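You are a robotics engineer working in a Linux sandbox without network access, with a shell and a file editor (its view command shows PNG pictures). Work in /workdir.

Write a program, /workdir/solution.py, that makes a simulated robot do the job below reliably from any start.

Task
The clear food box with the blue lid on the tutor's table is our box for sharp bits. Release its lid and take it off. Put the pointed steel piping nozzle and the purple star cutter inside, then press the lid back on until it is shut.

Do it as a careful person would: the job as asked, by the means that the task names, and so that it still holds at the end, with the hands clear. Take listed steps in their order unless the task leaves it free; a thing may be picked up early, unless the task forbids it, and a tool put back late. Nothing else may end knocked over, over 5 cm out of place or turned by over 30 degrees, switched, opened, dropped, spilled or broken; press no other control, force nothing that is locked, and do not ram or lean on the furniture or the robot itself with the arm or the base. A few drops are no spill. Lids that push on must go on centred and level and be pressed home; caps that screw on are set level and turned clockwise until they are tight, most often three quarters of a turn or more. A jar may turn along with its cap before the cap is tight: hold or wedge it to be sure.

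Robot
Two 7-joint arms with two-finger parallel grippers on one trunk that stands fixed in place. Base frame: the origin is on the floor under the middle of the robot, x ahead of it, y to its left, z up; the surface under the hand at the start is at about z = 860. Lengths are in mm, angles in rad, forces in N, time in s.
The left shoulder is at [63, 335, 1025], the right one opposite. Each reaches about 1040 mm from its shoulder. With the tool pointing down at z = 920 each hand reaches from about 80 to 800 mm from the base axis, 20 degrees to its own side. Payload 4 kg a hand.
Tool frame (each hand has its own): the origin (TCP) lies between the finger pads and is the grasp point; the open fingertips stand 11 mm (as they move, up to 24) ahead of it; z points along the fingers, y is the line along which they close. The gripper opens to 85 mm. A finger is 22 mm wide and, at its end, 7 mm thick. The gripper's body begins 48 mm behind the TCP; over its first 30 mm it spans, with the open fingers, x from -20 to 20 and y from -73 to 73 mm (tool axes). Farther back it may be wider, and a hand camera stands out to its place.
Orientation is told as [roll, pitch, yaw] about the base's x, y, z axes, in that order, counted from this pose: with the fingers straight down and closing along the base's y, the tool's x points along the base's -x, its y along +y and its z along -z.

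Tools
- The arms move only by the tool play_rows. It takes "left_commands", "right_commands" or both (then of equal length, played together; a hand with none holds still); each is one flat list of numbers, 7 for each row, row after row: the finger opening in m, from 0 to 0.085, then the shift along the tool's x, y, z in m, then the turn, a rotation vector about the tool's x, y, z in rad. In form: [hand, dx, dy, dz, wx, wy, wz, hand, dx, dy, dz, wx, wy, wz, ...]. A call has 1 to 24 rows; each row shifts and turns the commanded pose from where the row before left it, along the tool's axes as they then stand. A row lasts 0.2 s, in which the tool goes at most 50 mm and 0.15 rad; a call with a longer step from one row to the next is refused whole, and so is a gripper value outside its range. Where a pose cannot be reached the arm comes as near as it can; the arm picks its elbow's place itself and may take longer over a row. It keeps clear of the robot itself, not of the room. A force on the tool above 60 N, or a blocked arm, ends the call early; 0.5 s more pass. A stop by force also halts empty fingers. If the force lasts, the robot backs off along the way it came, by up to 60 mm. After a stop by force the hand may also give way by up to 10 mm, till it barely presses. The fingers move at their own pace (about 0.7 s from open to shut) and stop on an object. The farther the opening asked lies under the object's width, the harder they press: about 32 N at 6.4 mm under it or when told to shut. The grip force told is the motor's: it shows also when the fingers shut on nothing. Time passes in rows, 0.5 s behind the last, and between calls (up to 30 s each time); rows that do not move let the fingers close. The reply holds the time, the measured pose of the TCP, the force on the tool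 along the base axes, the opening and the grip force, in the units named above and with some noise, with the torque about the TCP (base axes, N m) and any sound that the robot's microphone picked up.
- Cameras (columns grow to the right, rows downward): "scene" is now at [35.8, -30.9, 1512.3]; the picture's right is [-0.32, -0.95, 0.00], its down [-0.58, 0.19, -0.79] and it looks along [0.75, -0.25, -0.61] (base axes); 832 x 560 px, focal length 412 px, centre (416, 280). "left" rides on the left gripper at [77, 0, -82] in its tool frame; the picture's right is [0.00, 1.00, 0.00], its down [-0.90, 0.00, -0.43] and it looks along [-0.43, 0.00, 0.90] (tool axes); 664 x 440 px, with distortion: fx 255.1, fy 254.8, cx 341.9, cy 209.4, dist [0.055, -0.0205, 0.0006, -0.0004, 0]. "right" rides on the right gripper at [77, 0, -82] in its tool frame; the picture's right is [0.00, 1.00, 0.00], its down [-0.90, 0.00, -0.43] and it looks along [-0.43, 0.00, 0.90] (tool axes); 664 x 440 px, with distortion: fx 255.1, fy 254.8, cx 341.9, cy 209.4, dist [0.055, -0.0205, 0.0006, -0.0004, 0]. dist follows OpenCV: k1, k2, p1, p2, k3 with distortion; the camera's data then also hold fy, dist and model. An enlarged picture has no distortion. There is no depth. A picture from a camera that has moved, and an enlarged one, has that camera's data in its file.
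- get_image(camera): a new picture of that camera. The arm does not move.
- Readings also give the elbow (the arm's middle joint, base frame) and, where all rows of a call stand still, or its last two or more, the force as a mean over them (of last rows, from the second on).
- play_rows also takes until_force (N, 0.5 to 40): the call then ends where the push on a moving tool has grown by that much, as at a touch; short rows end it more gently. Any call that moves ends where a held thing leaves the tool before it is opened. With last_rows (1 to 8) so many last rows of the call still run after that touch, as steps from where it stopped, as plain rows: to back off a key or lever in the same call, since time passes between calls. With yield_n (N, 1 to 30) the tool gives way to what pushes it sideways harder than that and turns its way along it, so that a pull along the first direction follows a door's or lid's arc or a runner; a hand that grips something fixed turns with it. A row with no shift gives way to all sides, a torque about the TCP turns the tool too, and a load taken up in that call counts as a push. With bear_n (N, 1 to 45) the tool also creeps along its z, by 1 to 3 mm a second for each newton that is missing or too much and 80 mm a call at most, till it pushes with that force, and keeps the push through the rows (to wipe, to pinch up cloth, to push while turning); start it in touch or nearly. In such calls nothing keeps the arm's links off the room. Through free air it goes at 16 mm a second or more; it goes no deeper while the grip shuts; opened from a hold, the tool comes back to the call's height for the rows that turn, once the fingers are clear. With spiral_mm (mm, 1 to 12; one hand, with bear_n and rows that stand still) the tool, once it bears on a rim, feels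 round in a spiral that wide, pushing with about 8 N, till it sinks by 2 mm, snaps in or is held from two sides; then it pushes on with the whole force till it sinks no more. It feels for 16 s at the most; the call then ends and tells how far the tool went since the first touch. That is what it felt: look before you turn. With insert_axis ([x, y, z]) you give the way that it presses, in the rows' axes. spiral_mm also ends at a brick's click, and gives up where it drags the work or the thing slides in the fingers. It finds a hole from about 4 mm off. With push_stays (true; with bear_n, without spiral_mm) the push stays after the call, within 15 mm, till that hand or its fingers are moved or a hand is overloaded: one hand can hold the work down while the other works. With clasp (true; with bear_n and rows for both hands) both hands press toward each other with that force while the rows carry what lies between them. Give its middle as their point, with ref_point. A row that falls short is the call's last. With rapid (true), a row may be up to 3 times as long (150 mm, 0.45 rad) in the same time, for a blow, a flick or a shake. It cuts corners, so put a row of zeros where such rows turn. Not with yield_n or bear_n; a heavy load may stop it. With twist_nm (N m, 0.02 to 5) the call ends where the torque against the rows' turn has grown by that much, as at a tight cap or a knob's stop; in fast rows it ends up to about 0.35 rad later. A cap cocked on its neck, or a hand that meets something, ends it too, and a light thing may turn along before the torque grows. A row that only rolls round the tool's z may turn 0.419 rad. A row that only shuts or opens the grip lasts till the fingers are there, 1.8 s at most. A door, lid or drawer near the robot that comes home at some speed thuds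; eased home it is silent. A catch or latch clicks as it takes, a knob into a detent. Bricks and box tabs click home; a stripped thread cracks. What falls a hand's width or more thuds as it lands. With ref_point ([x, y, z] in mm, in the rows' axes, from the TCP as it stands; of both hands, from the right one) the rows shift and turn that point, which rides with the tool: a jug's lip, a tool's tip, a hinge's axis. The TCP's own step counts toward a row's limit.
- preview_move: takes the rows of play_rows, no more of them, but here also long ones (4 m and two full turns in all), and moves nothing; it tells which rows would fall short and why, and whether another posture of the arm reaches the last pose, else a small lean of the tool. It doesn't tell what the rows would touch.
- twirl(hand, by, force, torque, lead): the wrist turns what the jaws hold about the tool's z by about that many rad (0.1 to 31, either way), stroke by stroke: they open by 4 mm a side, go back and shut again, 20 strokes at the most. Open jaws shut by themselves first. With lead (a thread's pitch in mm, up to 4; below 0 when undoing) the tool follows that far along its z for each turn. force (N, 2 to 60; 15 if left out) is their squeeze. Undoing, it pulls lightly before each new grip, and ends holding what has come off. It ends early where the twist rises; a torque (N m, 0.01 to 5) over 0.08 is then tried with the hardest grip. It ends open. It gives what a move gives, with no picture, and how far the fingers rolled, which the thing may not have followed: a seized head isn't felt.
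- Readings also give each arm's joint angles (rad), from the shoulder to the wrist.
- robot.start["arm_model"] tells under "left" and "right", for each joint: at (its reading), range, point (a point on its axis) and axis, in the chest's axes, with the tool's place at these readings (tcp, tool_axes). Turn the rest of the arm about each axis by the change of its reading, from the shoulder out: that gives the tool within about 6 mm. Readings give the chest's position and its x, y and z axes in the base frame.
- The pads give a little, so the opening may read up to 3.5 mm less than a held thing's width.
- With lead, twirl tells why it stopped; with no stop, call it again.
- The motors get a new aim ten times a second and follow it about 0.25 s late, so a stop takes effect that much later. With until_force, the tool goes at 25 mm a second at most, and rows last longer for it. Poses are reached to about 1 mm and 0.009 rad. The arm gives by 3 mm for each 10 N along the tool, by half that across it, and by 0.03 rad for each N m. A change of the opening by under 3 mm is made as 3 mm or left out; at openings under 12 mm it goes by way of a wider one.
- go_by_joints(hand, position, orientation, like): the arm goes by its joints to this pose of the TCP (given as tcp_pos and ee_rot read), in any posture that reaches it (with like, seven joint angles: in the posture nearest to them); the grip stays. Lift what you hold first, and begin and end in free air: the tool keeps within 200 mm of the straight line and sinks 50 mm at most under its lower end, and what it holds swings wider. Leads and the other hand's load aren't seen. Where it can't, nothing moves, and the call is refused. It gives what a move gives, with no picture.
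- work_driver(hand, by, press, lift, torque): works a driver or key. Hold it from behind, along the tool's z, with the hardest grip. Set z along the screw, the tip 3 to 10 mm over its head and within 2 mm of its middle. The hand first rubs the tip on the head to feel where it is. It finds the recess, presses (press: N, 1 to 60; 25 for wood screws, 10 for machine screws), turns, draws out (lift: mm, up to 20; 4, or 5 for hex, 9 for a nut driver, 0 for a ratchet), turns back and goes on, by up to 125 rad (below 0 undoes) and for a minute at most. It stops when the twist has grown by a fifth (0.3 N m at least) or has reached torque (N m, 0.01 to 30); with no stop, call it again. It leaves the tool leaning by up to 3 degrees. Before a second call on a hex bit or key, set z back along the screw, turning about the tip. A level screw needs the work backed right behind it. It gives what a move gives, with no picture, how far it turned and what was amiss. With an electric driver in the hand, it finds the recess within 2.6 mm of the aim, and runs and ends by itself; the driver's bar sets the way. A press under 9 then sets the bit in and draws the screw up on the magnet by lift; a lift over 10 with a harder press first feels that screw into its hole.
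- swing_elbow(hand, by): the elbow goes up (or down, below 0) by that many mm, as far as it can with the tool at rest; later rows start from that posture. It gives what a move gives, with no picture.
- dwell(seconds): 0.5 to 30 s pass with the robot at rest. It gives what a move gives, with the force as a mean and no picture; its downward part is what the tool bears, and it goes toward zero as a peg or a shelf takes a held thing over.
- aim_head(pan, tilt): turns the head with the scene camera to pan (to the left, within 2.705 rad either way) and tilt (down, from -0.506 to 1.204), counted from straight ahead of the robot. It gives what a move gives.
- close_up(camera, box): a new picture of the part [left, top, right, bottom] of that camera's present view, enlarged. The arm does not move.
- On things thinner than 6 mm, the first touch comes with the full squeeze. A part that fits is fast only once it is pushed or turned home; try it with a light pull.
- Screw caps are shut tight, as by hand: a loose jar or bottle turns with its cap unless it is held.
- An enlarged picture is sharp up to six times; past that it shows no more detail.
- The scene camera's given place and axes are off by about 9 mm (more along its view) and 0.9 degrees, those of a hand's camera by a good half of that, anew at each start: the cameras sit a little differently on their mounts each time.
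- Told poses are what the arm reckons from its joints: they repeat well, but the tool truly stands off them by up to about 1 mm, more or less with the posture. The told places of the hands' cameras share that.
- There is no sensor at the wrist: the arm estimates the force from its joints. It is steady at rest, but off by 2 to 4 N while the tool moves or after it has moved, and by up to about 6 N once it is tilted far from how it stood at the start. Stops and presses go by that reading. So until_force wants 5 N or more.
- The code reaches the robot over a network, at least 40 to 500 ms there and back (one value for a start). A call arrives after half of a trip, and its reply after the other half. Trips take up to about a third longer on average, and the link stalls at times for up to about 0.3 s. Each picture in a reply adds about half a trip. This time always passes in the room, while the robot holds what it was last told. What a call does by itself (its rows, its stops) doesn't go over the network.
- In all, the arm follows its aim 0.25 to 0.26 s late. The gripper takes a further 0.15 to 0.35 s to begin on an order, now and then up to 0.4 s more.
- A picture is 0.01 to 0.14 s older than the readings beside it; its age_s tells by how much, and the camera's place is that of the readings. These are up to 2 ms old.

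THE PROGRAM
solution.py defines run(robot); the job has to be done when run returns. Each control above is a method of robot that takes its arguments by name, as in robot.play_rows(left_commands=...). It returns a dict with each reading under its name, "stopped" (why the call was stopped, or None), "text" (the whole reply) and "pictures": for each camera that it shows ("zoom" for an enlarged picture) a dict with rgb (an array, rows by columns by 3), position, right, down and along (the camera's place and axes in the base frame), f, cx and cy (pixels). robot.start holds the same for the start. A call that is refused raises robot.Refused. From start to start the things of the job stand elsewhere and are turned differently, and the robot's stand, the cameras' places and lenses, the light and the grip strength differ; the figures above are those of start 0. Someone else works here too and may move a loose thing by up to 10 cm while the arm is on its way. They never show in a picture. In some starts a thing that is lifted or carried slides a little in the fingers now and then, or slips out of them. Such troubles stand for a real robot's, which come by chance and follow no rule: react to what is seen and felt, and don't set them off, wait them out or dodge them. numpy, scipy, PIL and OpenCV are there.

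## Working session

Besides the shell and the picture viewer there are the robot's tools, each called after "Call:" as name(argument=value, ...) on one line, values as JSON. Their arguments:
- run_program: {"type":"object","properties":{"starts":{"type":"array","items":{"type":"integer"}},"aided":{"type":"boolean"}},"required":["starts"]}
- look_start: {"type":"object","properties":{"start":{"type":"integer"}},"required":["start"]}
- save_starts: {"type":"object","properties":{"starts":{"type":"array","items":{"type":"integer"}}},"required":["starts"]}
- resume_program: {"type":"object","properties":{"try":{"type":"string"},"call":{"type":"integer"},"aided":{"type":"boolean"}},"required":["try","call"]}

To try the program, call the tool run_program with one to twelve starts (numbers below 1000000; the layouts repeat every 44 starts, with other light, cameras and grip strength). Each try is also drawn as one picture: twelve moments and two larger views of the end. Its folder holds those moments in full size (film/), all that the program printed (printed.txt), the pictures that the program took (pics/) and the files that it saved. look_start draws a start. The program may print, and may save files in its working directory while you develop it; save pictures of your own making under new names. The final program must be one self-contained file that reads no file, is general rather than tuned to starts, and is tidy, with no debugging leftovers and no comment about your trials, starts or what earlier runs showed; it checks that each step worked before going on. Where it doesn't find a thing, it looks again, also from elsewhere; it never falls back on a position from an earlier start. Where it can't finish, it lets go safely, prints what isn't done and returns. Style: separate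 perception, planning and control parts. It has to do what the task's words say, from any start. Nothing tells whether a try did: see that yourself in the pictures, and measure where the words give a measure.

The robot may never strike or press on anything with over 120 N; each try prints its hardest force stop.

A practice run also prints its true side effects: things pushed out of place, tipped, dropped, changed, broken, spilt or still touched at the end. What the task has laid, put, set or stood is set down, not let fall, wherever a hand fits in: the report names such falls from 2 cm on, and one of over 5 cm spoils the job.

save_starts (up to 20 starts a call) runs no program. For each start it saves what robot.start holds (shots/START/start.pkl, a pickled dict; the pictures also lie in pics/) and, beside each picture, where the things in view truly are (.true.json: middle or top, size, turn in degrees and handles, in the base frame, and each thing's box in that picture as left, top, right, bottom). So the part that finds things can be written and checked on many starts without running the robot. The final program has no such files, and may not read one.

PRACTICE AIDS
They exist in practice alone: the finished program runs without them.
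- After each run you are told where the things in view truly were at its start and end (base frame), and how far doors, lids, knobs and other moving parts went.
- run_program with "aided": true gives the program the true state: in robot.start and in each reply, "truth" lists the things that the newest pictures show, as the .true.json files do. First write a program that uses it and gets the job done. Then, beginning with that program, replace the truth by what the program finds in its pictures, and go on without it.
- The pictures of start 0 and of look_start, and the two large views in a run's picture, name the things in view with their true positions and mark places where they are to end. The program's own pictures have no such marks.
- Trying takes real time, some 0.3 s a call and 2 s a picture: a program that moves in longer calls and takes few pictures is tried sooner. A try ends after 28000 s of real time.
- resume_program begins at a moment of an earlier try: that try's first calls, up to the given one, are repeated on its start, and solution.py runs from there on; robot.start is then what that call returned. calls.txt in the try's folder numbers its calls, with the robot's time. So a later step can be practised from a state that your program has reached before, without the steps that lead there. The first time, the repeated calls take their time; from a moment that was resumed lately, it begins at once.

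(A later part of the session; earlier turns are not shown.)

```bash
cd /workdir; cat src/b_perception.py
```

```text
# =====================================================================================
# Perception
# =====================================================================================

class View:
    """A picture without distortion or colour cast, and the pose of its camera."""

    def __init__(self, camera, picture, mount, table):
        self.camera = camera
        self.f = float(picture['f'])
        self.centre = np.array([picture['cx'], picture['cy']]) - 0.5
        self.rgb = np.asarray(picture['rgb'], np.float32)
        if picture.get('dist') is not None:
            ideal = np.array([[self.f, 0, self.centre[0]], [0, self.f, self.centre[1]], [0, 0, 1]])
            lens = ideal.copy()
            lens[1, 1] = picture.get('fy', self.f)
            maps = cv2.initUndistortRectifyMap(lens, np.array(picture['dist'], float), None, ideal,
                                               self.rgb.shape[1::-1], cv2.CV_32FC1)
            self.rgb = cv2.remap(self.rgb, *maps, cv2.INTER_LINEAR, borderMode=cv2.BORDER_REPLICATE)
        self.size = np.array(self.rgb.shape[1::-1])
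        axes = np.column_stack([picture['right'], picture['down'], picture['along']])
        self.told = pose(picture['position'], Rotation.from_matrix(axes).as_matrix())
        self.pose = self.told @ mount
        cast = self.colour_cast(table)
        self.rgb = np.minimum(self.rgb / cast, 255 / cast.max())  # Glare stays white.
        logs = np.log(cv2.GaussianBlur(self.rgb, (0, 0), 0.7) + 15)
        self.red = logs[..., 0] - logs[..., 1]
        self.blue = logs[..., 2] - logs[..., 1]

    def colour_cast(self, table):
        """The tint of the grey table top."""
        grid = cuboid(np.linspace(-0.7, 0.9, 70) * TABLE_HALF[0],
                      np.linspace(-0.8, 0.8, 120) * TABLE_HALF[1], [0])
        colours = self.sample(self.rgb, apply(table, grid)[None])[0] + 1
        tints = colours / colours[:, 1:2]
        grey = (colours[:, 1] > 70) & (colours.max(1) < 250) & (np.abs(np.log(tints)).max(1) < 0.17)
        return np.median(tints[grey], 0) if grey.sum() > 20 else np.ones(3, np.float32)

    def pixels(self, in_camera):
        return self.centre + self.f * in_camera[..., :2] / np.maximum(in_camera[..., 2:], 1.0)

    def project(self, points):
        return self.pixels(apply(inverse(self.pose), points))

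    def shows(self, points):
        pixels = self.project(points)
        return ((pixels >= 0) & (pixels < self.size - 1)).all(-1)

    def ray(self, pixel):
        direction = self.pose[:3, :3] @ np.r_[(pixel - self.centre) / self.f, 1]
        return self.pose[:3, 3], direction / np.linalg.norm(direction)

    def sample(self, image, points):
        pixels = self.project(points).astype(np.float32)
        return cv2.remap(image, pixels[..., 0], pixels[..., 1], cv2.INTER_LINEAR)

    def mask(self, shape, T):
        """Where a shape at this pose lies in the picture."""
        mask = np.zeros(self.rgb.shape[:2], np.float32)
        for part in shape:
            part = apply(inverse(self.pose) @ T, part)
            if (part[:, 2] > 20).any():
                pixels = np.clip(self.pixels(part[part[:, 2] > 20]), -1e4, 1e4)
                cv2.fillConvexPoly(mask, cv2.convexHull(pixels.round().astype(np.int32)), 1.0)
        return mask


def ramp(values, low, high):
    return np.clip((values - low) / (high - low), 0, 1).astype(np.float32)


def lid_colour(view):
    return ramp(view.blue - view.red, 0.05, 0.14) * ramp(view.red, 0.0, -0.03)


def star_colour(view):
    return (ramp(view.blue, 0.05, 0.18) * ramp(view.red, -0.02, 0.04)
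            * ramp(view.blue - view.red, -0.03, 0.04))


def icing_colour(view):
    return (ramp(view.red, 0.04, 0.15) * ramp(view.blue, -0.04, 0.02)
            * ramp(view.red - view.blue, 0.0, 0.06) * ramp(view.rgb[..., 0], 40, 70))


def tan_colour(view):
    return ramp(view.red - view.blue, 0.07, 0.2) * ramp(view.blue, -0.02, -0.06)


def dark_colour(view):
    return ramp(view.rgb.max(-1), 120, 70)


def centroid(image):
    moments = cv2.moments(image)
    return np.array([moments['m10'], moments['m01']]) / max(moments['m00'], 1e-6)


def rounded_distance(points, half_length, half_width, radius):
    """Signed distance in the plane from a rounded rectangle."""
    x = np.abs(points[..., 0]) - (half_length - radius)
    y = np.abs(points[..., 1]) - (half_width - radius)
    return np.hypot(np.maximum(x, 0), np.maximum(y, 0)) + np.minimum(np.maximum(x, y), 0) - radius


def plane_grid(half, step):
    xs, ys = (np.arange(-int(h / step), int(h / step) + 1) * step for h in half)
    return np.stack([*np.meshgrid(xs, ys, indexing='ij'), np.zeros((len(xs), len(ys)))], -1)


def patch_scores(view, colour, table, z, outline, bands, step, yaw=0.0):
    """For each place on the table, how well a colour fills an outline at height z and ends there.

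    bands are two ranges of distance from the outline: the one to be filled and the one to be free.
    """
    grid = plane_grid(TABLE_HALF + 100, step)
    chart = view.sample(colour, apply(table @ shift(z=z), grid))
    cells = plane_grid([np.hypot(*outline[:2]) + bands[1][1]] * 2, step)
    distance = rounded_distance(apply(turn(z=-yaw), cells), *outline)
    inside, outside = ((distance >= low) & (distance <= high) for low, high in bands)
    kernel = (inside / inside.sum() - outside / outside.sum()).astype(np.float32)
    on_table = rounded_distance(grid, *TABLE_HALF, 0) < 25 - 0.8 * outline[1]
    return on_table * cv2.filter2D(chart, -1, kernel, borderType=cv2.BORDER_CONSTANT)


def peaks(scores, table, step, least, count=1):
    """The best few places that score at least so much, as poses on the table."""
    grid = plane_grid(TABLE_HALF + 100, step)
    places = []
    while len(places) < count and scores.max() >= least:
        top = grid[scores >= scores.max() - 1e-3]
        place = top[len(top) // 2]
        places.append(table @ shift(*place))
        scores = np.where(np.linalg.norm(grid - place, axis=-1) < 50, 0, scores)
    return places


def find_table(view, guess):
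    """The table top, from where it ends against the wooden floor."""
    step = 5.0
    grid = plane_grid(TABLE_HALF + 350, step)
    cells = plane_grid(TABLE_HALF + 60, step)
    distance = rounded_distance(cells, *TABLE_HALF, 0)
    free_edges = cells[..., 0] > 100 - TABLE_HALF[0]
    kernel = (np.sign(distance) * (np.abs(distance) < 50) * free_edges).astype(np.float32)
    floor = ramp(view.red - view.blue, 0.12, 0.3)
    found = []
    for yaw in np.radians(np.arange(-20, 20.1, 0.5)):
        frame = guess @ turn(z=yaw)
        scores = cv2.filter2D(view.sample(floor, apply(frame, grid)), -1, kernel,
                              borderType=cv2.BORDER_CONSTANT) / (kernel > 0).sum()
        found.append((scores.max(), frame @ shift(*grid.reshape(-1, 3)[scores.argmax()])))
    score, table = max(found, key=lambda entry: entry[0])
    return table if score > 0.25 else None


def find_cake(view, table):
    """The cake, by its black board and the bluish tier on it."""
    board = patch_scores(view, dark_colour(view), table, 12, (122,) * 3, [(-18, -3), (6, 22)], 3.0)
    bluish = ramp(view.blue - view.red, 0.03, 0.1)
    tier = patch_scores(view, bluish, table, 70, (95,) * 3, [(-95, -10), (100, 110)], 3.0)
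    return next(iter(peaks(board * ramp(tier, 0, 0.3), table, 3.0, 0.1)), None)


def find_cookie(view, table):
    scores = patch_scores(view, tan_colour(view), table, 6, (35,) * 3, [(-35, -4), (6, 16)], 2.0)
    return next(iter(peaks(scores, table, 2.0, 0.45)), None)


def off_cake(view, scene):
    if scene.cake is None:
        return np.float32(1)
    return 1 - view.mask(CAKE_SHAPE[1:], scene.cake)


def along_polygon(corners, spacing):
    """Evenly spaced points round a polygon, and the number of the side that each lies on."""
    sides = np.roll(corners, -1, 0) - corners
    ends = np.r_[0, np.cumsum(np.linalg.norm(sides, axis=1))]
    along = np.arange(spacing / 2, ends[-1], spacing)
    side = np.searchsorted(ends, along) - 1
    return corners[side] + sides[side] * ((along - ends[side]) / np.diff(ends)[side])[:, None], side


def outline_samples(view, shape, T, spacing=2.0, covers=()):
    """Points of a shape that lie on its outline in the picture, and the outline's normals there.

    covers are further parts that only hide some of the outline.
    """
    to_camera = inverse(view.pose) @ T
    hulls = []
    for part in (*shape, *covers):
        pixels = view.pixels(apply(to_camera, part))
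        order = cv2.convexHull(pixels.astype(np.float32), returnPoints=False)[:, 0]
        sides = np.roll(pixels[order], -1, 0) - pixels[order]
        normals = sides[:, ::-1] * [1, -1] / (np.linalg.norm(sides, axis=1, keepdims=True) + 1e-9)
        hulls.append((part[order], normals, (pixels[order] * normals).sum(1)))
    all_points, all_normals = [], []
    for corners, normals, _ in hulls[:len(shape)]:
        points, side = along_polygon(corners, spacing)
        just_outside = view.pixels(apply(to_camera, points)) + 0.3 * normals[side]
        free = np.all([(just_outside @ n.T - d).max(1) > 0 for _, n, d in hulls], 0)
        all_points.append(points[free])
        all_normals.append(normals[side][free])
    return np.vstack(all_points), np.vstack(all_normals)


def profiles(image, pixels, normals, offsets):
    """The image along each normal; not a number outside the picture."""
    grid = (pixels[:, None] + offsets[:, None] * normals[:, None]).astype(np.float32)
    return cv2.remap(image, grid[..., 0], grid[..., 1], cv2.INTER_LINEAR, borderValue=np.nan)


def steepest_fall(image, pixels, normals, reach):
    """How far out along each normal the image falls most steeply, and how steeply."""
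    offsets = np.arange(-reach - 1, reach + 1.01, 0.5)
    values = profiles(image, pixels, normals, offsets)
    fall = np.nan_to_num(values[:, :-2] - values[:, 2:])
    peak = fall[:, 1:-1].argmax(1) + 1
    before, top, after = (fall[np.arange(len(peak)), peak + k] for k in (-1, 0, 1))
    fine = np.clip((after - before) / np.maximum(2 * top - before - after, 1e-6), -2, 2)
    return offsets[peak + 1] + 0.25 * fine, top


@dataclass
class Sighting:
    """A shape fitted to a picture: its pose, and the outline points that support it."""
    view: View
    pose: np.ndarray
    points: np.ndarray
    normals: np.ndarray
    pixels: np.ndarray
    support: float


ON_A_LEVEL = np.array([100, 100, 1e-3, 1e-5, 1e-5, 1.0])
ANYHOW = np.array([100, 100, 20, 0.15, 0.15, 1.0])


def fit_outline(view, image, samples, guess, freedom, reach):
    """Move a thing from a guess, as far as freedom lets it, until its outline lies on the edges.

    samples gives the outline's points and normals for a pose; the image falls along the normals.
    """
    T = guess
    scale = view.f / np.linalg.norm(view.pose[:3, 3] - guess[:3, 3])
    for span in np.maximum(np.array([1, 1, 0.6, 0.35, 0.2, 0, 0]) * reach * scale, max(2.0, 1.5 * scale)):
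        points, normals = samples(T)
        to_camera = inverse(view.pose) @ T
        local = apply(to_camera, points)
        pixels, depth = view.pixels(local), np.maximum(local[:, 2:], 1.0)
        offsets, fall = steepest_fall(image, pixels, normals, span)
        edge = fall > max(3.0, 0.3 * np.percentile(fall, 85))
        slope = np.column_stack([normals, -(normals * local[:, :2] / depth).sum(1)])
        slope = slope * view.f / depth @ to_camera[:3, :3]
        jacobian = np.hstack([slope, np.cross(points, slope)])
        strayed, step = step_of(inverse(guess) @ T), np.zeros(6)
        for width in (span, span / 2, span / 3, span / 4):
            weights = edge / (1 + ((offsets - jacobian @ step) / width) ** 2) ** 2
            step = np.linalg.solve(jacobian.T @ (jacobian * weights[:, None]) + np.diag(freedom ** -2),
                                   jacobian.T @ (weights * offsets) - strayed / freedom ** 2)
        T = T @ nudge(step)
    good = edge & (np.abs(offsets - jacobian @ step) < max(1.0, scale))
    found = pixels + offsets[:, None] * normals
    return Sighting(view, T, points[good], normals[good], found[good], good.mean())


def fit_lid(view, guess, freedom):
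    """Glare may pale the lid and the table may look bluish, so the fit is tried in several ways."""
    blueness = cv2.GaussianBlur(np.maximum(view.rgb[..., 2] - view.rgb[..., 0], -3), (0, 0), 0.7)
    pale, deep = (level * np.tanh(blueness / level) for level in (22, 60))
    samples = partial(outline_samples, view, LID_SHAPE, covers=LID_FLAPS)
    roughs = [fit_outline(view, image, samples, guess, freedom, reach).pose
              for image, reach in ((pale, 12.0), (deep, 12.0), (pale, 4.0))]
    return max((fit_outline(view, deep, samples, rough, freedom, 2.0) for rough in roughs),
               key=lambda sighting: sighting.support)


def on_level(sighting, z):
    """The pose of a sighted lid that is known to lie level, with its skirt z over the table."""
    view = sighting.view
    place = at_height(view.ray(view.project(sighting.pose[:3, 3])), TABLE_Z + z)
    rough = upright(*place, yaw_of(sighting.pose))
    return rough if view.camera == 'scene' else fit_lid(view, rough, ON_A_LEVEL).pose


def spot_lid(view, scene, z):
    """Roughly where the lid is, if its skirt is about z over the table."""
    blue = lid_colour(view) * off_cake(view, scene)
    yaws = np.radians(np.arange(0, 180, 6))
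    scores = [patch_scores(view, blue, scene.table, z + 10, (85, 49, 29), [(-49, -3), (6, 26)], 4.0, yaw)
              for yaw in yaws]
    best = np.argmax(np.max(scores, (1, 2)))
    places = peaks(scores[best], scene.table, 4.0, 0.3)
    return places[0] @ upright(0, 0, z, yaws[best]) if places else None


def line_chart(view, frame, half, step):
    """The fine lines in a level plane, as complex numbers with twice their normal's angle.

    Faint lines count as much as strong ones, and dark or coloured things do not count.
    """
    grey = view.rgb.mean(-1)
    plain = (grey > 0.4 * np.percentile(grey, 70)) & (np.abs(view.red - view.blue) < 0.15)
    plain = cv2.erode(plain.astype(np.float32), np.ones((7, 7)))
    places = apply(frame, plane_grid(half, step))
    scale = view.f / np.linalg.norm(view.pose[:3, 3] - frame[:3, 3])
    lightness = cv2.GaussianBlur(np.log(grey + 15), (0, 0), max(0.7, 0.5 * step * scale))
    along_x, along_y = np.gradient(view.sample(lightness, places), step)
    slope = along_x + 1j * along_y
    return slope ** 2 / (np.abs(slope) ** 2 + 0.006 ** 2) * view.sample(plain, places)


def band_scores(chart, outline, width, step, yaw):
    """For each place, how well lines run along a band inside an outline, and not just outside it."""
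    distance = rounded_distance(apply(turn(z=-yaw), plane_grid([92, 92], step)), *outline)
    band = ramp(distance, 1, -0.5) * ramp(distance, -width - 1, -width + 0.5)
    beyond = (distance > 2) & (distance < 6)
    along_x, along_y = np.gradient(distance, step)
    kernel = (along_x + 1j * along_y) ** 2 * (band / band.sum() - 0.5 * beyond / beyond.sum())
    return sum(cv2.matchTemplate(part(chart).astype(np.float32), part(kernel).astype(np.float32), cv2.TM_CCORR)
               for part in (np.real, np.imag))


def spot_box(view, guess, reach, swing, step):
    """The clear box within reach and swing of a guess, by the lines of its flange, and a score."""
    chart = line_chart(view, guess @ shift(z=FLANGE_Z), [reach + 92] * 2, step)
    places = plane_grid([reach] * 2, step)
    best = guess, 0.0
    for yaw in np.linspace(-swing, swing, 2 * int(swing * 50 / step) + 1):
        scores = band_scores(chart, FLANGE, FLANGE_WIDTH, step, yaw)
        if scores.max() > best[1]:
            best = guess @ upright(*places.reshape(-1, 3)[scores.argmax()], yaw), scores.max()
    return best


def spot_stars(view, scene, least, count=1):
    """The places that look most like the star."""
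    purple = star_colour(view) * off_cake(view, scene)
    scores = patch_scores(view, purple, scene.table, STAR_HEIGHT / 2, (27,) * 3, [(-27, -2), (10, 22)], 2.0)
    return peaks(scores, scene.table, 2.0, least, count)


def fit_star(view, rough, shape):
    """Turn a shape until it covers the purple blob near a rough pose best, then fit its outline."""
    around = view.mask([cuboid([-45, 45], [-45, 45], [0, 40])], rough)
    contours = cv2.findContours((star_colour(view) * around > 0.4).astype(np.uint8),
                                cv2.RETR_EXTERNAL, cv2.CHAIN_APPROX_SIMPLE)[0]
    blob = cv2.drawContours(np.zeros_like(around), contours, -1, 1.0, cv2.FILLED)
    middle = at_height(view.ray(centroid(blob)), rough[2, 3] + np.vstack(shape)[:, 2].mean())
    guesses = [upright(*middle[:2], rough[2, 3], yaw) for yaw in np.radians(np.arange(0, 180, 6))]
    guess = min(guesses, key=lambda T: np.abs(view.mask(shape, T) - blob).sum())
    purple = 100 * np.clip(view.blue, 0, 0.35)
    return fit_outline(view, purple, partial(outline_samples, view, shape, spacing=1.5), guess, ON_A_LEVEL, 4.0)


def spot_icings(view, scene, least, count=1):
    """The rays to what looks most like the pink icing on the nozzle."""
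    pink = icing_colour(view) * off_cake(view, scene)
    scores = patch_scores(view, pink, scene.table, 22, (8,) * 3, [(-8, 0), (14, 24)], 2.0)
    return [view.ray(icing_middle(view, place)) for place in peaks(scores, scene.table, 2.0, least, count)]


def icing_middle(view, place):
    """The middle of the icing's outline. Bright light leaves only a trace of its colour."""
    near, around = (view.mask([cuboid([-half, half], [-half, half], [8, 36])], place) > 0 for half in (18, 30))
    red, blue = (cv2.GaussianBlur(tint, (0, 0), 1) - np.median(tint[around]) for tint in (view.red, view.blue))
    count, patches, facts, _ = cv2.connectedComponentsWithStats(np.uint8(near & (red > 0.04) & (blue > -0.02)))
    if count == 1:
        return view.project(place[:3, 3] + ICING_Z * UP)
    areas = facts[1:, cv2.CC_STAT_AREA]
    outline = cv2.convexHull(cv2.findNonZero(np.uint8(np.r_[False, areas > 0.1 * areas.max()][patches])))
    return centroid(cv2.fillConvexPoly(np.zeros(patches.shape, np.float32), outline, 1.0))


def lying_nozzle(view, icing):
    """The pose of a nozzle on its side: the steel cone runs from the icing where the picture is busy."""
    grey = np.log(view.rgb.mean(-1) + 15)
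    scale = view.f / np.linalg.norm(view.pose[:3, 3] - icing)
    busy = np.abs(grey - cv2.GaussianBlur(grey, (0, 0), 4 * scale)) * (1 - icing_colour(view))
    cone = filled((-14, 4), (-8, 8), (10, 10), 1.0)
    poses = [upright(*icing[:2], TABLE_Z, yaw) @ shift(x=-LYING_ICING_X)
             for yaw in np.radians(np.arange(0, 360, 4))]
    scores = np.array([view.sample(busy, apply(T, cone)[None]).mean() for T in poses])
    weights = np.maximum(scores - 0.7 * scores.max(), 0) * [T[:3, 0] @ poses[scores.argmax()][:3, 0] > 0.6
                                                            for T in poses]
    x, y, _ = weights @ np.array(poses)[:, :3, 0]
    return upright(*icing[:2], TABLE_Z, np.arctan2(y, x)) @ shift(x=-LYING_ICING_X)


def at_height(ray, z):
    origin, direction = ray
    return origin + direction * (z - origin[2]) / direction[2]


def meeting_point(rays):
    """The point nearest to all rays, and how far it lies from the farthest."""
    across = [np.eye(3) - np.outer(direction, direction) for _, direction in rays]
    point = np.linalg.lstsq(sum(across), sum(a @ ray[0] for a, ray in zip(across, rays)), rcond=None)[0]
    return point, max(np.linalg.norm(a @ (point - ray[0])) for a, ray in zip(across, rays))


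def solve_mount(sightings, lid, lid_spread, mount_spread, pixel_spread=1.0):
    """How a camera truly sits on its mount, from its sightings of the shut lid.

    Returns the mount's correction, the lid's pose and the misfit in pixels.
    """
    spread = np.r_[mount_spread, lid_spread, np.tile([0.3] * 3 + [0.002] * 3, len(sightings))]

    def unpack(values):
        values = values * spread
        return nudge(values[:6]), lid @ upright(*values[6:8], 0, values[8]), values[9:].reshape(-1, 6)

    def misfits(values, wobbly=True):
        mount, lid_pose, wobbles = unpack(values)
        errors = []
        for sighting, wobble in zip(sightings, wobbles):
            same_way = sighting.pose[:3, 0] @ lid[:3, 0] > 0
            camera = sighting.view.told @ mount @ nudge(wobble * wobbly)
            local = apply(inverse(camera) @ lid_pose @ turn(z=0 if same_way else np.pi), sighting.points)
            errors.append(((sighting.view.pixels(local) - sighting.pixels) * sighting.normals).sum(1))
        return np.concatenate(errors)

    best = least_squares(lambda values: np.r_[misfits(values) / pixel_spread, values], np.zeros(len(spread))).x
    return *unpack(best)[:2], np.sqrt(np.mean(misfits(best, wobbly=False) ** 2))


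class Eyes:
    """Takes pictures and finds the things in them: roughly in a wide one, then in an enlarged one."""

    def __init__(self, body, scene):
        self.body, self.scene = body, scene
        self.mounts = {camera: np.eye(4) for camera in ('scene', *HANDS)}

    def look(self, camera):
        picture = self.body.call('get_image', camera=camera)['pictures'][camera]
        return View(camera, picture, self.mounts[camera], self.scene.table)

    def enlarge(self, view, T, half_sizes):
        """A close-up of a block around a pose."""
        pixels = view.project(apply(T, cuboid(*[(-half, half) for half in half_sizes])))
        low, high = pixels.min(0), pixels.max(0)
        half = view.size * np.clip(((high - low) / view.size).max() / 2, 1 / 12, 1 / 2)
        if half[0] > 0.4 * view.size[0]:
            return view
        middle = np.clip((low + high) / 2, half, view.size - half)
        box = [int(round(edge)) for edge in (*(middle - half), *(middle + half))]
        picture = self.body.call('close_up', camera=view.camera, box=box)['pictures']['zoom']
        return View(view.camera, picture, self.mounts[view.camera], self.scene.table)

    def lid(self, view, z, freedom):
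        """A sighting of the lid, whose skirt is about z over the table, or None."""
        guesses = [T for T in (self.scene.lid, spot_lid(view, self.scene, z)) if T is not None]
        if not guesses:
            return None
        rough = max((fit_lid(view, guess, freedom) for guess in guesses), key=lambda fit: fit.support).pose
        sighting = fit_lid(self.enlarge(view, raised(rough, 5), (105, 65, 15)), rough, freedom)
        plausible = -25 < sighting.pose[2, 3] - TABLE_Z < 110 and tilt_of(sighting.pose) < 0.9
        return sighting if plausible and sighting.support > 0.5 else None

    def box(self, view, last):
        """The pose of the open box, where it last was unless it shows better nearby, or None."""
        around = self.enlarge(view, raised(last, RIM_Z), (200, 170, 0))
        here, here_score = spot_box(around, last, 6, 0.06, 1.0)
        there, there_score = spot_box(around, last, 120, 0.7, 1.0)
        if there_score > max(0.29, 1.2 * here_score):
            here = there
        elif here_score < 0.22:
            return None
        return spot_box(self.enlarge(view, raised(here, RIM_Z), (94, 58, 0)), here, 3, 0.035, 0.25)[0]

    def star(self, view, z):
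        """The pose of the star, which rests z over the table, and whether it is tipped; or None."""
        for rough in spot_stars(view, self.scene, 0.03, 3):
            near = self.enlarge(view, raised(rough, 20), (45, 45, 20))
            for place in spot_stars(near, self.scene, 0.12):
                flat, tipped = (fit_star(near, raised(place, z), shape) for shape in (STAR_SHAPE, TIPPED_STAR_SHAPE))
                best = max(flat, tipped, key=lambda sighting: sighting.support)
                if best.support > 0.4:
                    return best.pose, best is tipped
        return None

    def icing(self, view):
        """A close-up of the nozzle and the ray to its icing, or None."""
        doubtful = None
        for rough in spot_icings(view, self.scene, 0.05, 3):
            near = self.enlarge(view, pose(at_height(rough, TABLE_Z + 22)), (42, 42, 10))
            for ray in spot_icings(near, self.scene, 0.55):
                return near, ray
            for ray in spot_icings(near, self.scene, 0.33):
                doubtful = doubtful or (near, ray)
        return doubtful
```

```bash
cd /workdir; sed -n 1,330p src/c_planning.py
```

```text
# =====================================================================================
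# Planning
# =====================================================================================

WIDE_OPEN = 85.0
WRIST_BEHIND_TCP = 309.5
STOWED = np.array([-0.7, 0.1, 0.0, 1.2, 0.0, 1.7, 0.0])
CARRY_Z = 84.0
PINCH_DIP = 0.6
LID_JAWS = 29.0
OUTLOOKS = [(0.0, 1.15), (0.0, 0.6), (1.1, 0.8), (-1.1, 0.8)]  # heading and dip; glare differs between them


class Arm:
    """The kinematics of one arm, for many postures at a time."""

    def __init__(self, start, hand):
        model = start['arm_model'][hand]
        chest = pose(start['chest position'], np.array(start['chest axes']).T)
        self.at, self.range = np.array(model['at']), np.array(model['range'])
        self.points = apply(chest, np.array(model['point']))
        axes = np.array(model['axis']) @ chest[:3, :3].T
        self.axes = axes / np.linalg.norm(axes, axis=1, keepdims=True)
        self.cross = np.cross(np.eye(3), self.axes[:, None])
        self.tool = chest @ pose(model['tcp'], np.array(model['tool_axes']).T)
        self.shoulder = np.r_[self.points[0, :2], self.points[1, 2]]

    def forward(self, postures):
        """The tool's poses, and a point on each joint's axis with that axis."""
        T = np.tile(np.eye(4), (len(postures), 1, 1))
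        joint = T.copy()
        points, axes = [], []
        for point, axis, cross, angle in zip(self.points, self.axes, self.cross, (postures - self.at).T):
            points.append(T[:, :3, :3] @ point + T[:, :3, 3])
            axes.append(T[:, :3, :3] @ axis)
            angle = angle[:, None, None]
            joint[:, :3, :3] = np.eye(3) + np.sin(angle) * cross + (1 - np.cos(angle)) * (cross @ cross)
            joint[:, :3, 3] = point - joint[:, :3, :3] @ point
            T = T @ joint
        return T @ self.tool, np.stack(points, 1), np.stack(axes, 1)

    def track(self, postures, goals, rounds, free=np.ones(7)):
        """Least joint motion towards the goals. Returns the postures and which ones got there."""
        for _ in range(rounds):
            tools, points, axes = self.forward(postures)
            turns = Rotation.from_matrix(goals[:, :3, :3] @ tools[:, :3, :3].swapaxes(1, 2)).as_rotvec()
            errors = np.hstack([(goals - tools)[:, :3, 3] / 300, turns])
            slopes = np.concatenate([np.cross(axes, tools[:, None, :3, 3] - points) / 300, axes], 2)
            slopes *= free[:, None]
            damped = slopes.swapaxes(1, 2) @ slopes + 1e-3 * np.eye(6)
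            steps = (slopes @ np.linalg.solve(damped, errors[..., None]))[..., 0]
            postures = postures + steps / np.maximum(1, np.abs(steps).max(1, keepdims=True) / 0.5)
        return postures, np.linalg.norm(errors, axis=1) < 0.01

    def postures_for(self, goals):
        """Six postures for each goal: three places of the elbow, the wrist either way round."""
        toward = wrist_of(goals) - self.shoulder
        seeds = np.tile([0, 0.5, 0, 1.3, 0, 1.1, 0], (len(goals), 3, 1))
        seeds[..., 0] = np.arctan2(toward[:, 1], toward[:, 0])[:, None] * self.axes[0, 2]
        seeds[..., 2] = [-0.5, 0, 0.5]
        seeds, goals = seeds.reshape(-1, 7), np.repeat(goals, 3, 0)
        roll = self.forward(seeds)[0][:, :3, :3].swapaxes(1, 2) @ goals[:, :3, :3]
        seeds[:, 6] = np.arctan2(roll[:, 1, 0] - roll[:, 0, 1], roll[:, 0, 0] + roll[:, 1, 1])
        seeds[:, 6] *= np.sign(self.axes[6] @ self.tool[:3, 2])
        postures = self.track(seeds, goals, 18, free=np.array([1, 1, 0, 1, 1, 1, 1]))[0]
        flipped = postures * [1, 1, 1, 1, 1, -1, 1] + [0, 0, 0, 0, np.pi, 0, np.pi]
        return (np.stack([postures, flipped], 1).reshape(-1, 6, 7) + np.pi) % (2 * np.pi) - np.pi

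    def links(self, postures):
        """Middles of balls that fill the upper arm and the forearm."""
        points = self.forward(postures.reshape(-1, 7))[1]
        share = np.linspace(0, 1, 6)[:, None]
        balls = [points[:, None, a] * (1 - share) + points[:, None, b] * share for a, b in [(2, 3), (3, 5)]]
        return np.concatenate(balls, 1).reshape(*postures.shape[:-1], -1, 3)

    def strain(self, paths):
        """How awkward each path of postures is; endless where it comes to a joint's stop."""
        slack = np.minimum(paths - self.range[:, 0], self.range[:, 1] - paths).min((1, 2))
        wrist_bend = np.abs(paths[..., 5]).min(1)
        travel = np.abs(np.diff(paths, axis=1)).sum((1, 2))
        cost = (2 * np.exp(-slack / 0.15) + 1.5 * np.exp(-wrist_bend / 0.15) + 0.04 * travel
                + 0.2 * np.abs(paths[..., 2]).max(1))
        return np.where(slack > 0.07, cost, np.inf)


def wrist_of(tools):
    return tools[..., :3, 3] - WRIST_BEHIND_TCP * tools[..., :3, 2]


def fingertip_ahead(opening):
    return np.sqrt(57 ** 2 - (opening / 2 - 6) ** 2) - 32.7


def hand_balls(opening):
    """The gripper, its camera and the wrist, as rows of x, y, z and radius in the tool's frame."""
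    half, tip = opening / 2, fingertip_ahead(opening)
    rungs = [(11, half, half + 7, tip), (11, half, half + 7, tip - 7)]
    rungs += [(11 + 3 * (back > 30), half, half + 13.5, tip - back) for back in (12, 19, 26, 33, 40)]
    rungs += [(14, half + 4, half + 23, tip - 45), (19, half + 6, half + 32.5, tip - 50),
              (19, 30, half / 2 + 50, tip / 2 - 60), (19, 30, max(66, half + 28), -70), (19, 30, 58, -92)]
    finger = np.vstack([cuboid([-x, 0, x], [inner, outer], [z]) for x, inner, outer, z in rungs])
    points = np.vstack([finger, finger * [1, -1, 1],
                        filled((-20, 20), (-30, 30), (-92, -48), 22),
                        filled((64, 97), (-14, 14), (-119, -80), 20),
                        filled((-55, -30), (-20, 20), (-126, -87), 25),
                        filled((40, 78), (-46, 46), (-173, -139), 35)])
    wrist = [[0, 0, -z, 42 + 6 * (z > 180)] for z in (125, 160, 200, 240, 280, 310)]
    return np.vstack([np.pad(points, ((0, 0), (0, 1))), wrist])


def body_balls(name, scene):
    """A carried thing, in its own frame."""
    if name == 'lid':
        points = np.vstack([filled((-70, 70), (-49, 49), (0, 17), 18),
                            filled((-86, 86), (-25, 25), (-10, 10), 22)])
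    elif name == 'star':
        points = np.vstack(TIPPED_STAR_SHAPE if name in scene.tipped else STAR_SHAPE)
    elif name in scene.tipped:
        points = np.vstack([cuboid([-14, 8], [-11, 11], [0, 22]), cuboid([30], [-5, 5], [0, 12])])
    else:
        points = np.vstack([rounded_outline(12, 12, 12, z, 2) for z in (0, 25)] + [[0, 0, 46]])
    return np.pad(points, ((0, 0), (0, 1)))


def slab(half_length, half_width, radius, low, high, x=0.0):
    def distance(points):
        side = rounded_distance(points - np.float32([x, 0, 0]), half_length, half_width, radius)
        cap = np.maximum(points[..., 2] - high, low - points[..., 2])
        return np.hypot(np.maximum(side, 0), np.maximum(cap, 0)) + np.minimum(np.maximum(side, cap), 0)
    return distance


def drum(radius, high):
    return slab(radius, radius, radius, -50, high)


def box_walls(points):
    """Distance to everything under the rim that is not the inside of the open box."""
    flare = 6 * np.clip(points[..., 2] / RIM_Z, 0, 1)
    side, cap = flare - rounded_distance(points, 69, 32.5, 17), points[..., 2] - RIM_Z
    return np.hypot(np.maximum(side, 0), np.maximum(cap, 0)) + np.minimum(np.maximum(side, cap), 0)


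def obstacles(scene, other_arm=None):
    """For each thing: its pose, the distance functions of its parts, and the berth it is given."""
    standing = [drum(12, 6), drum(10.5, 18), drum(8.5, 44)]
    nozzle = [slab(23, 12, 8, -50, 24, x=8)] if 'nozzle' in scene.tipped else standing
    star = slab(STAR_RADIUS, 10, 1, -50, 50) if 'star' in scene.tipped else drum(STAR_RADIUS, STAR_HEIGHT)
    things = {
        'table': (scene.table, [lambda points: points[..., 2]], 0),
        'rail': (scene.table, [slab(14, 510, 0, -50, 88, x=-290), slab(40, 125, 0, -50, 30, x=-240),
                               slab(24, 125, 0, -50, 75, x=-256)], 12),
        'trunk': (shift(x=-40), [slab(140, 130, 60, 0, 1700)], 0),
        'cake': (scene.cake, [drum(122, 20), drum(102, 190), drum(70, 265)], 14),
        'cookie': (scene.cookie, [drum(36, 9)], 4),
        'box': (scene.box, [slab(74, 38, 20, -50, 28), slab(81, 45, 25, 28, RIM_Z)], 2),
        'walls': (scene.box, [box_walls], 0),
        'lid': (scene.lid, [slab(86, 49, 27, -10, 17)], 2),
        'star': (scene.star, [star], 2),
        'nozzle': (scene.nozzle, nozzle, 2),
    }
    if other_arm is not None:
        balls = [lambda points, ball=ball: np.linalg.norm(points - ball[:3], axis=-1) - ball[3]
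                 for ball in other_arm]
        things['arm'] = (pose(), balls, 10)
    return {name: entry for name, entry in things.items() if entry[0] is not None}


def clearances(things, middles, radii):
    """For each thing, the room left between it and each set of balls. middles: sets x balls x 3."""
    rooms = []
    for T, parts, berth in things:
        local = apply(inverse(T).astype(np.float32), middles.astype(np.float32).reshape(-1, 3))
        distance = np.min([part(local) for part in parts], 0).reshape(middles.shape[:2])
        rooms.append((distance - radii).min(1) - berth)
    return np.array(rooms)


def swept(tools, balls):
    """The balls of a body at each of its poses. tools: sets x poses x 4 x 4."""
    middles = balls[:, :3] @ tools[..., :3, :3].swapaxes(-1, -2) + tools[..., None, :3, 3]
    return middles.reshape(len(tools), -1, 3), np.tile(balls[:, 3], tools.shape[1])


@dataclass
class Leg:
    """One straight stretch of a route."""
    opening: float
    near: tuple = ()
    steps: int = 2
    loaded: bool = False
    in_box: bool = False


@dataclass
class Plan:
    hand: str
    poses: np.ndarray
    postures: np.ndarray
    cost: float
    choice: int
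    grip: np.ndarray = None
    spot: np.ndarray = None


@dataclass
class Grips:
    """The ways to take a thing, in its own frame.

    Each way has four tool poses: to look from, close by, gripping, and drawn back after letting
    go. turns are the turns that leave the thing looking the same.
    """
    ways: np.ndarray
    costs: np.ndarray
    turns: np.ndarray
    opening: float
    width: float
    release: float


def top_grips(contact, overlap, headings, symmetry, opening, width, tilts, look_rolls=(0.0,)):
    """Grips from above, leaning about the line along which the fingers close."""
    ways, costs = [], []
    for heading, tilt, roll in itertools.product(headings, tilts, look_rolls):
        tool = shift(*contact) @ aim(heading, np.pi / 2 - tilt) @ shift(z=overlap - fingertip_ahead(width))
        ways.append([tool @ shift(z=-100) @ turn(z=roll), tool @ shift(z=-50), tool, raised(tool, CARRY_Z)])
        costs.append(5 * tilt ** 2 - 0.4 * tilt)
    turns = np.array([turn(z=k * 2 * np.pi / symmetry) for k in range(symmetry)])
    return Grips(np.array(ways), np.array(costs), turns, opening, width, width + 6)


def pinch_pose(roll):
    """The tool across the lid's long edge: one finger under the skirt, one on the rim."""
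    tool = shift(y=-LID_HALF_WIDTH) @ aim(np.pi / 2, PINCH_DIP) @ shift(x=10.3, z=-18.3)
    return tool @ turn(z=roll)


def grips_for(name, scene):
    tilts = np.array([-0.45, -0.3, -0.15, 0, 0.15, 0.25, 0.35, 0.45, 0.55])
    both_ways, stereo = (0, np.pi), (-0.9, 0.9)
    if name == 'star' and name in scene.tipped:
        return top_grips((0, 0, 33), 9, both_ways, 2, 42, STAR_HEIGHT, tilts)
    if name == 'star':
        between_two_tips = (STAR_RADIUS * np.cos(STAR_PITCH), 0, 14)
        return top_grips(between_two_tips, 4.5, both_ways, 5, 70, 52, tilts)
    if name == 'nozzle' and name in scene.tipped:
        return top_grips((0, 0, 10), 5.5, both_ways, 1, 40, 19, tilts[1:-2] * 0.8, stereo)
    if name == 'nozzle':
        return top_grips((0, 0, 22), 0, (0,), 18, 38, 15, tilts, stereo)
    ways = []
    for roll in (-np.pi / 2, np.pi / 2):
        tool = pinch_pose(roll)
        beside = shift(y=-20, z=2) @ tool
        ways.append([beside @ shift(z=-75), beside, tool, beside])
    return Grips(np.array(ways), np.zeros(2), np.array([turn(), turn(z=np.pi)]), 22, 21, 22)


class Planner:
    """Chooses, for each step, a hand and a route that it can reach and that keeps clear."""

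    def __init__(self, start, posture_of):
        self.arms = {hand: Arm(start, hand) for hand in HANDS}
        self.posture_of = posture_of

    def crowding(self, hand, routes, legs, things, load=None):
        """How tight each route is for the hand and its load; endless if it collides or is too far."""
        stretch = np.linalg.norm(wrist_of(routes) - self.arms[hand].shoulder, axis=-1)
        costs = np.exp((np.minimum(stretch.max(1), 730) - 722) / 14)
        costs[(stretch.max(1) > 727) | (stretch.min(1) < 275)] = np.inf
        for k, leg in enumerate(legs):
            open_ = np.flatnonzero(np.isfinite(costs))
            if not len(open_):
                break
            tools = stations(routes[open_, k], routes[open_, k + 1], leg.steps)
            skipped = (*leg.near, 'box' if leg.in_box else 'walls')
            around = [entry for name, entry in things.items() if name not in skipped]
            room = clearances(around, *swept(tools, hand_balls(leg.opening)))
            if leg.loaded:
                balls, in_tool = load
                beside = [entry for name, entry in things.items() if name not in (*skipped, 'table')]
                room = np.vstack([room, clearances(beside, *swept(tools @ in_tool[open_, None], balls))])
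            costs[open_] += np.where(room.min(0) < 0, np.inf, np.exp(-np.abs(room) / 5).sum(0))
        return costs

    def choose(self, hand, routes, costs, legs, things, load=None, from_here=False):
        """The best route that the arm can follow, or None. The cheap ones are tried first."""
        arm, now = self.arms[hand], self.posture_of(hand)
        order = np.argsort(costs)[:min(np.isfinite(costs).sum(), 600)]
        around = [things[name] for name in ('table', 'rail', 'trunk', 'cake', 'arm') if name in things]
        for batch in np.split(order, range(60, len(order), 60)):
            batch_load = load and (load[0], load[1][batch])
            totals = costs[batch] + self.crowding(hand, routes[batch], legs, things, batch_load)
            batch, totals = batch[np.isfinite(totals)], totals[np.isfinite(totals)]
            if not len(batch):
                continue
            postures = np.tile(now, (len(batch), 1, 1))
            if not from_here:
                postures = arm.postures_for(routes[batch, 0])
            batch, totals = (np.repeat(values, postures.shape[1]) for values in (batch, totals))
            postures, reached = arm.track(postures.reshape(-1, 7), routes[batch, 0], 3)
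            path, marks = [postures], [0]
            for k, leg in enumerate(legs):
                for goals in stations(routes[batch, k], routes[batch, k + 1], 2 * leg.steps).swapaxes(0, 1)[1:]:
                    postures, arrived = arm.track(postures, goals, 3)
                    reached &= arrived
                    path.append(postures)
                marks.append(len(path) - 1)
            path = np.stack(path, 1)
            room = clearances(around, arm.links(path[:, ::2]).reshape(len(path), -1, 3), 55).min(0)
            totals = totals + arm.strain(path) + np.exp(-np.abs(room) / 20)
            totals += 0.12 * np.abs(path[:, 0] - now).max(1)
            totals[~reached | (room < 0)] = np.inf
            best = totals.argmin()
            if np.isfinite(totals[best]):
                return Plan(hand, routes[batch[best]], path[best, marks], totals[best], batch[best])
        return None

    def way(self, hand, goal, opening, scene, other_arm=None):
        """Postures through which the empty hand can go by its joints to a goal posture."""
        arm, now = self.arms[hand], self.posture_of(hand)
        things = [entry for name, entry in obstacles(scene, other_arm).items() if name != 'walls']
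        up = np.array([0, -1, 0, 0, 0, 0, 0])
        middle = (now + goal) / 2
        options = [[]] + [[middle + lift * up] for lift in (0.15, 0.3, 0.5)]
        options += [[now + lift * up, goal + lift * up] for lift in (0.2, 0.4, 0.6)] + [[STOWED]]
        rooms = []
        for option in options:
            stops = [now, *option, goal]
```

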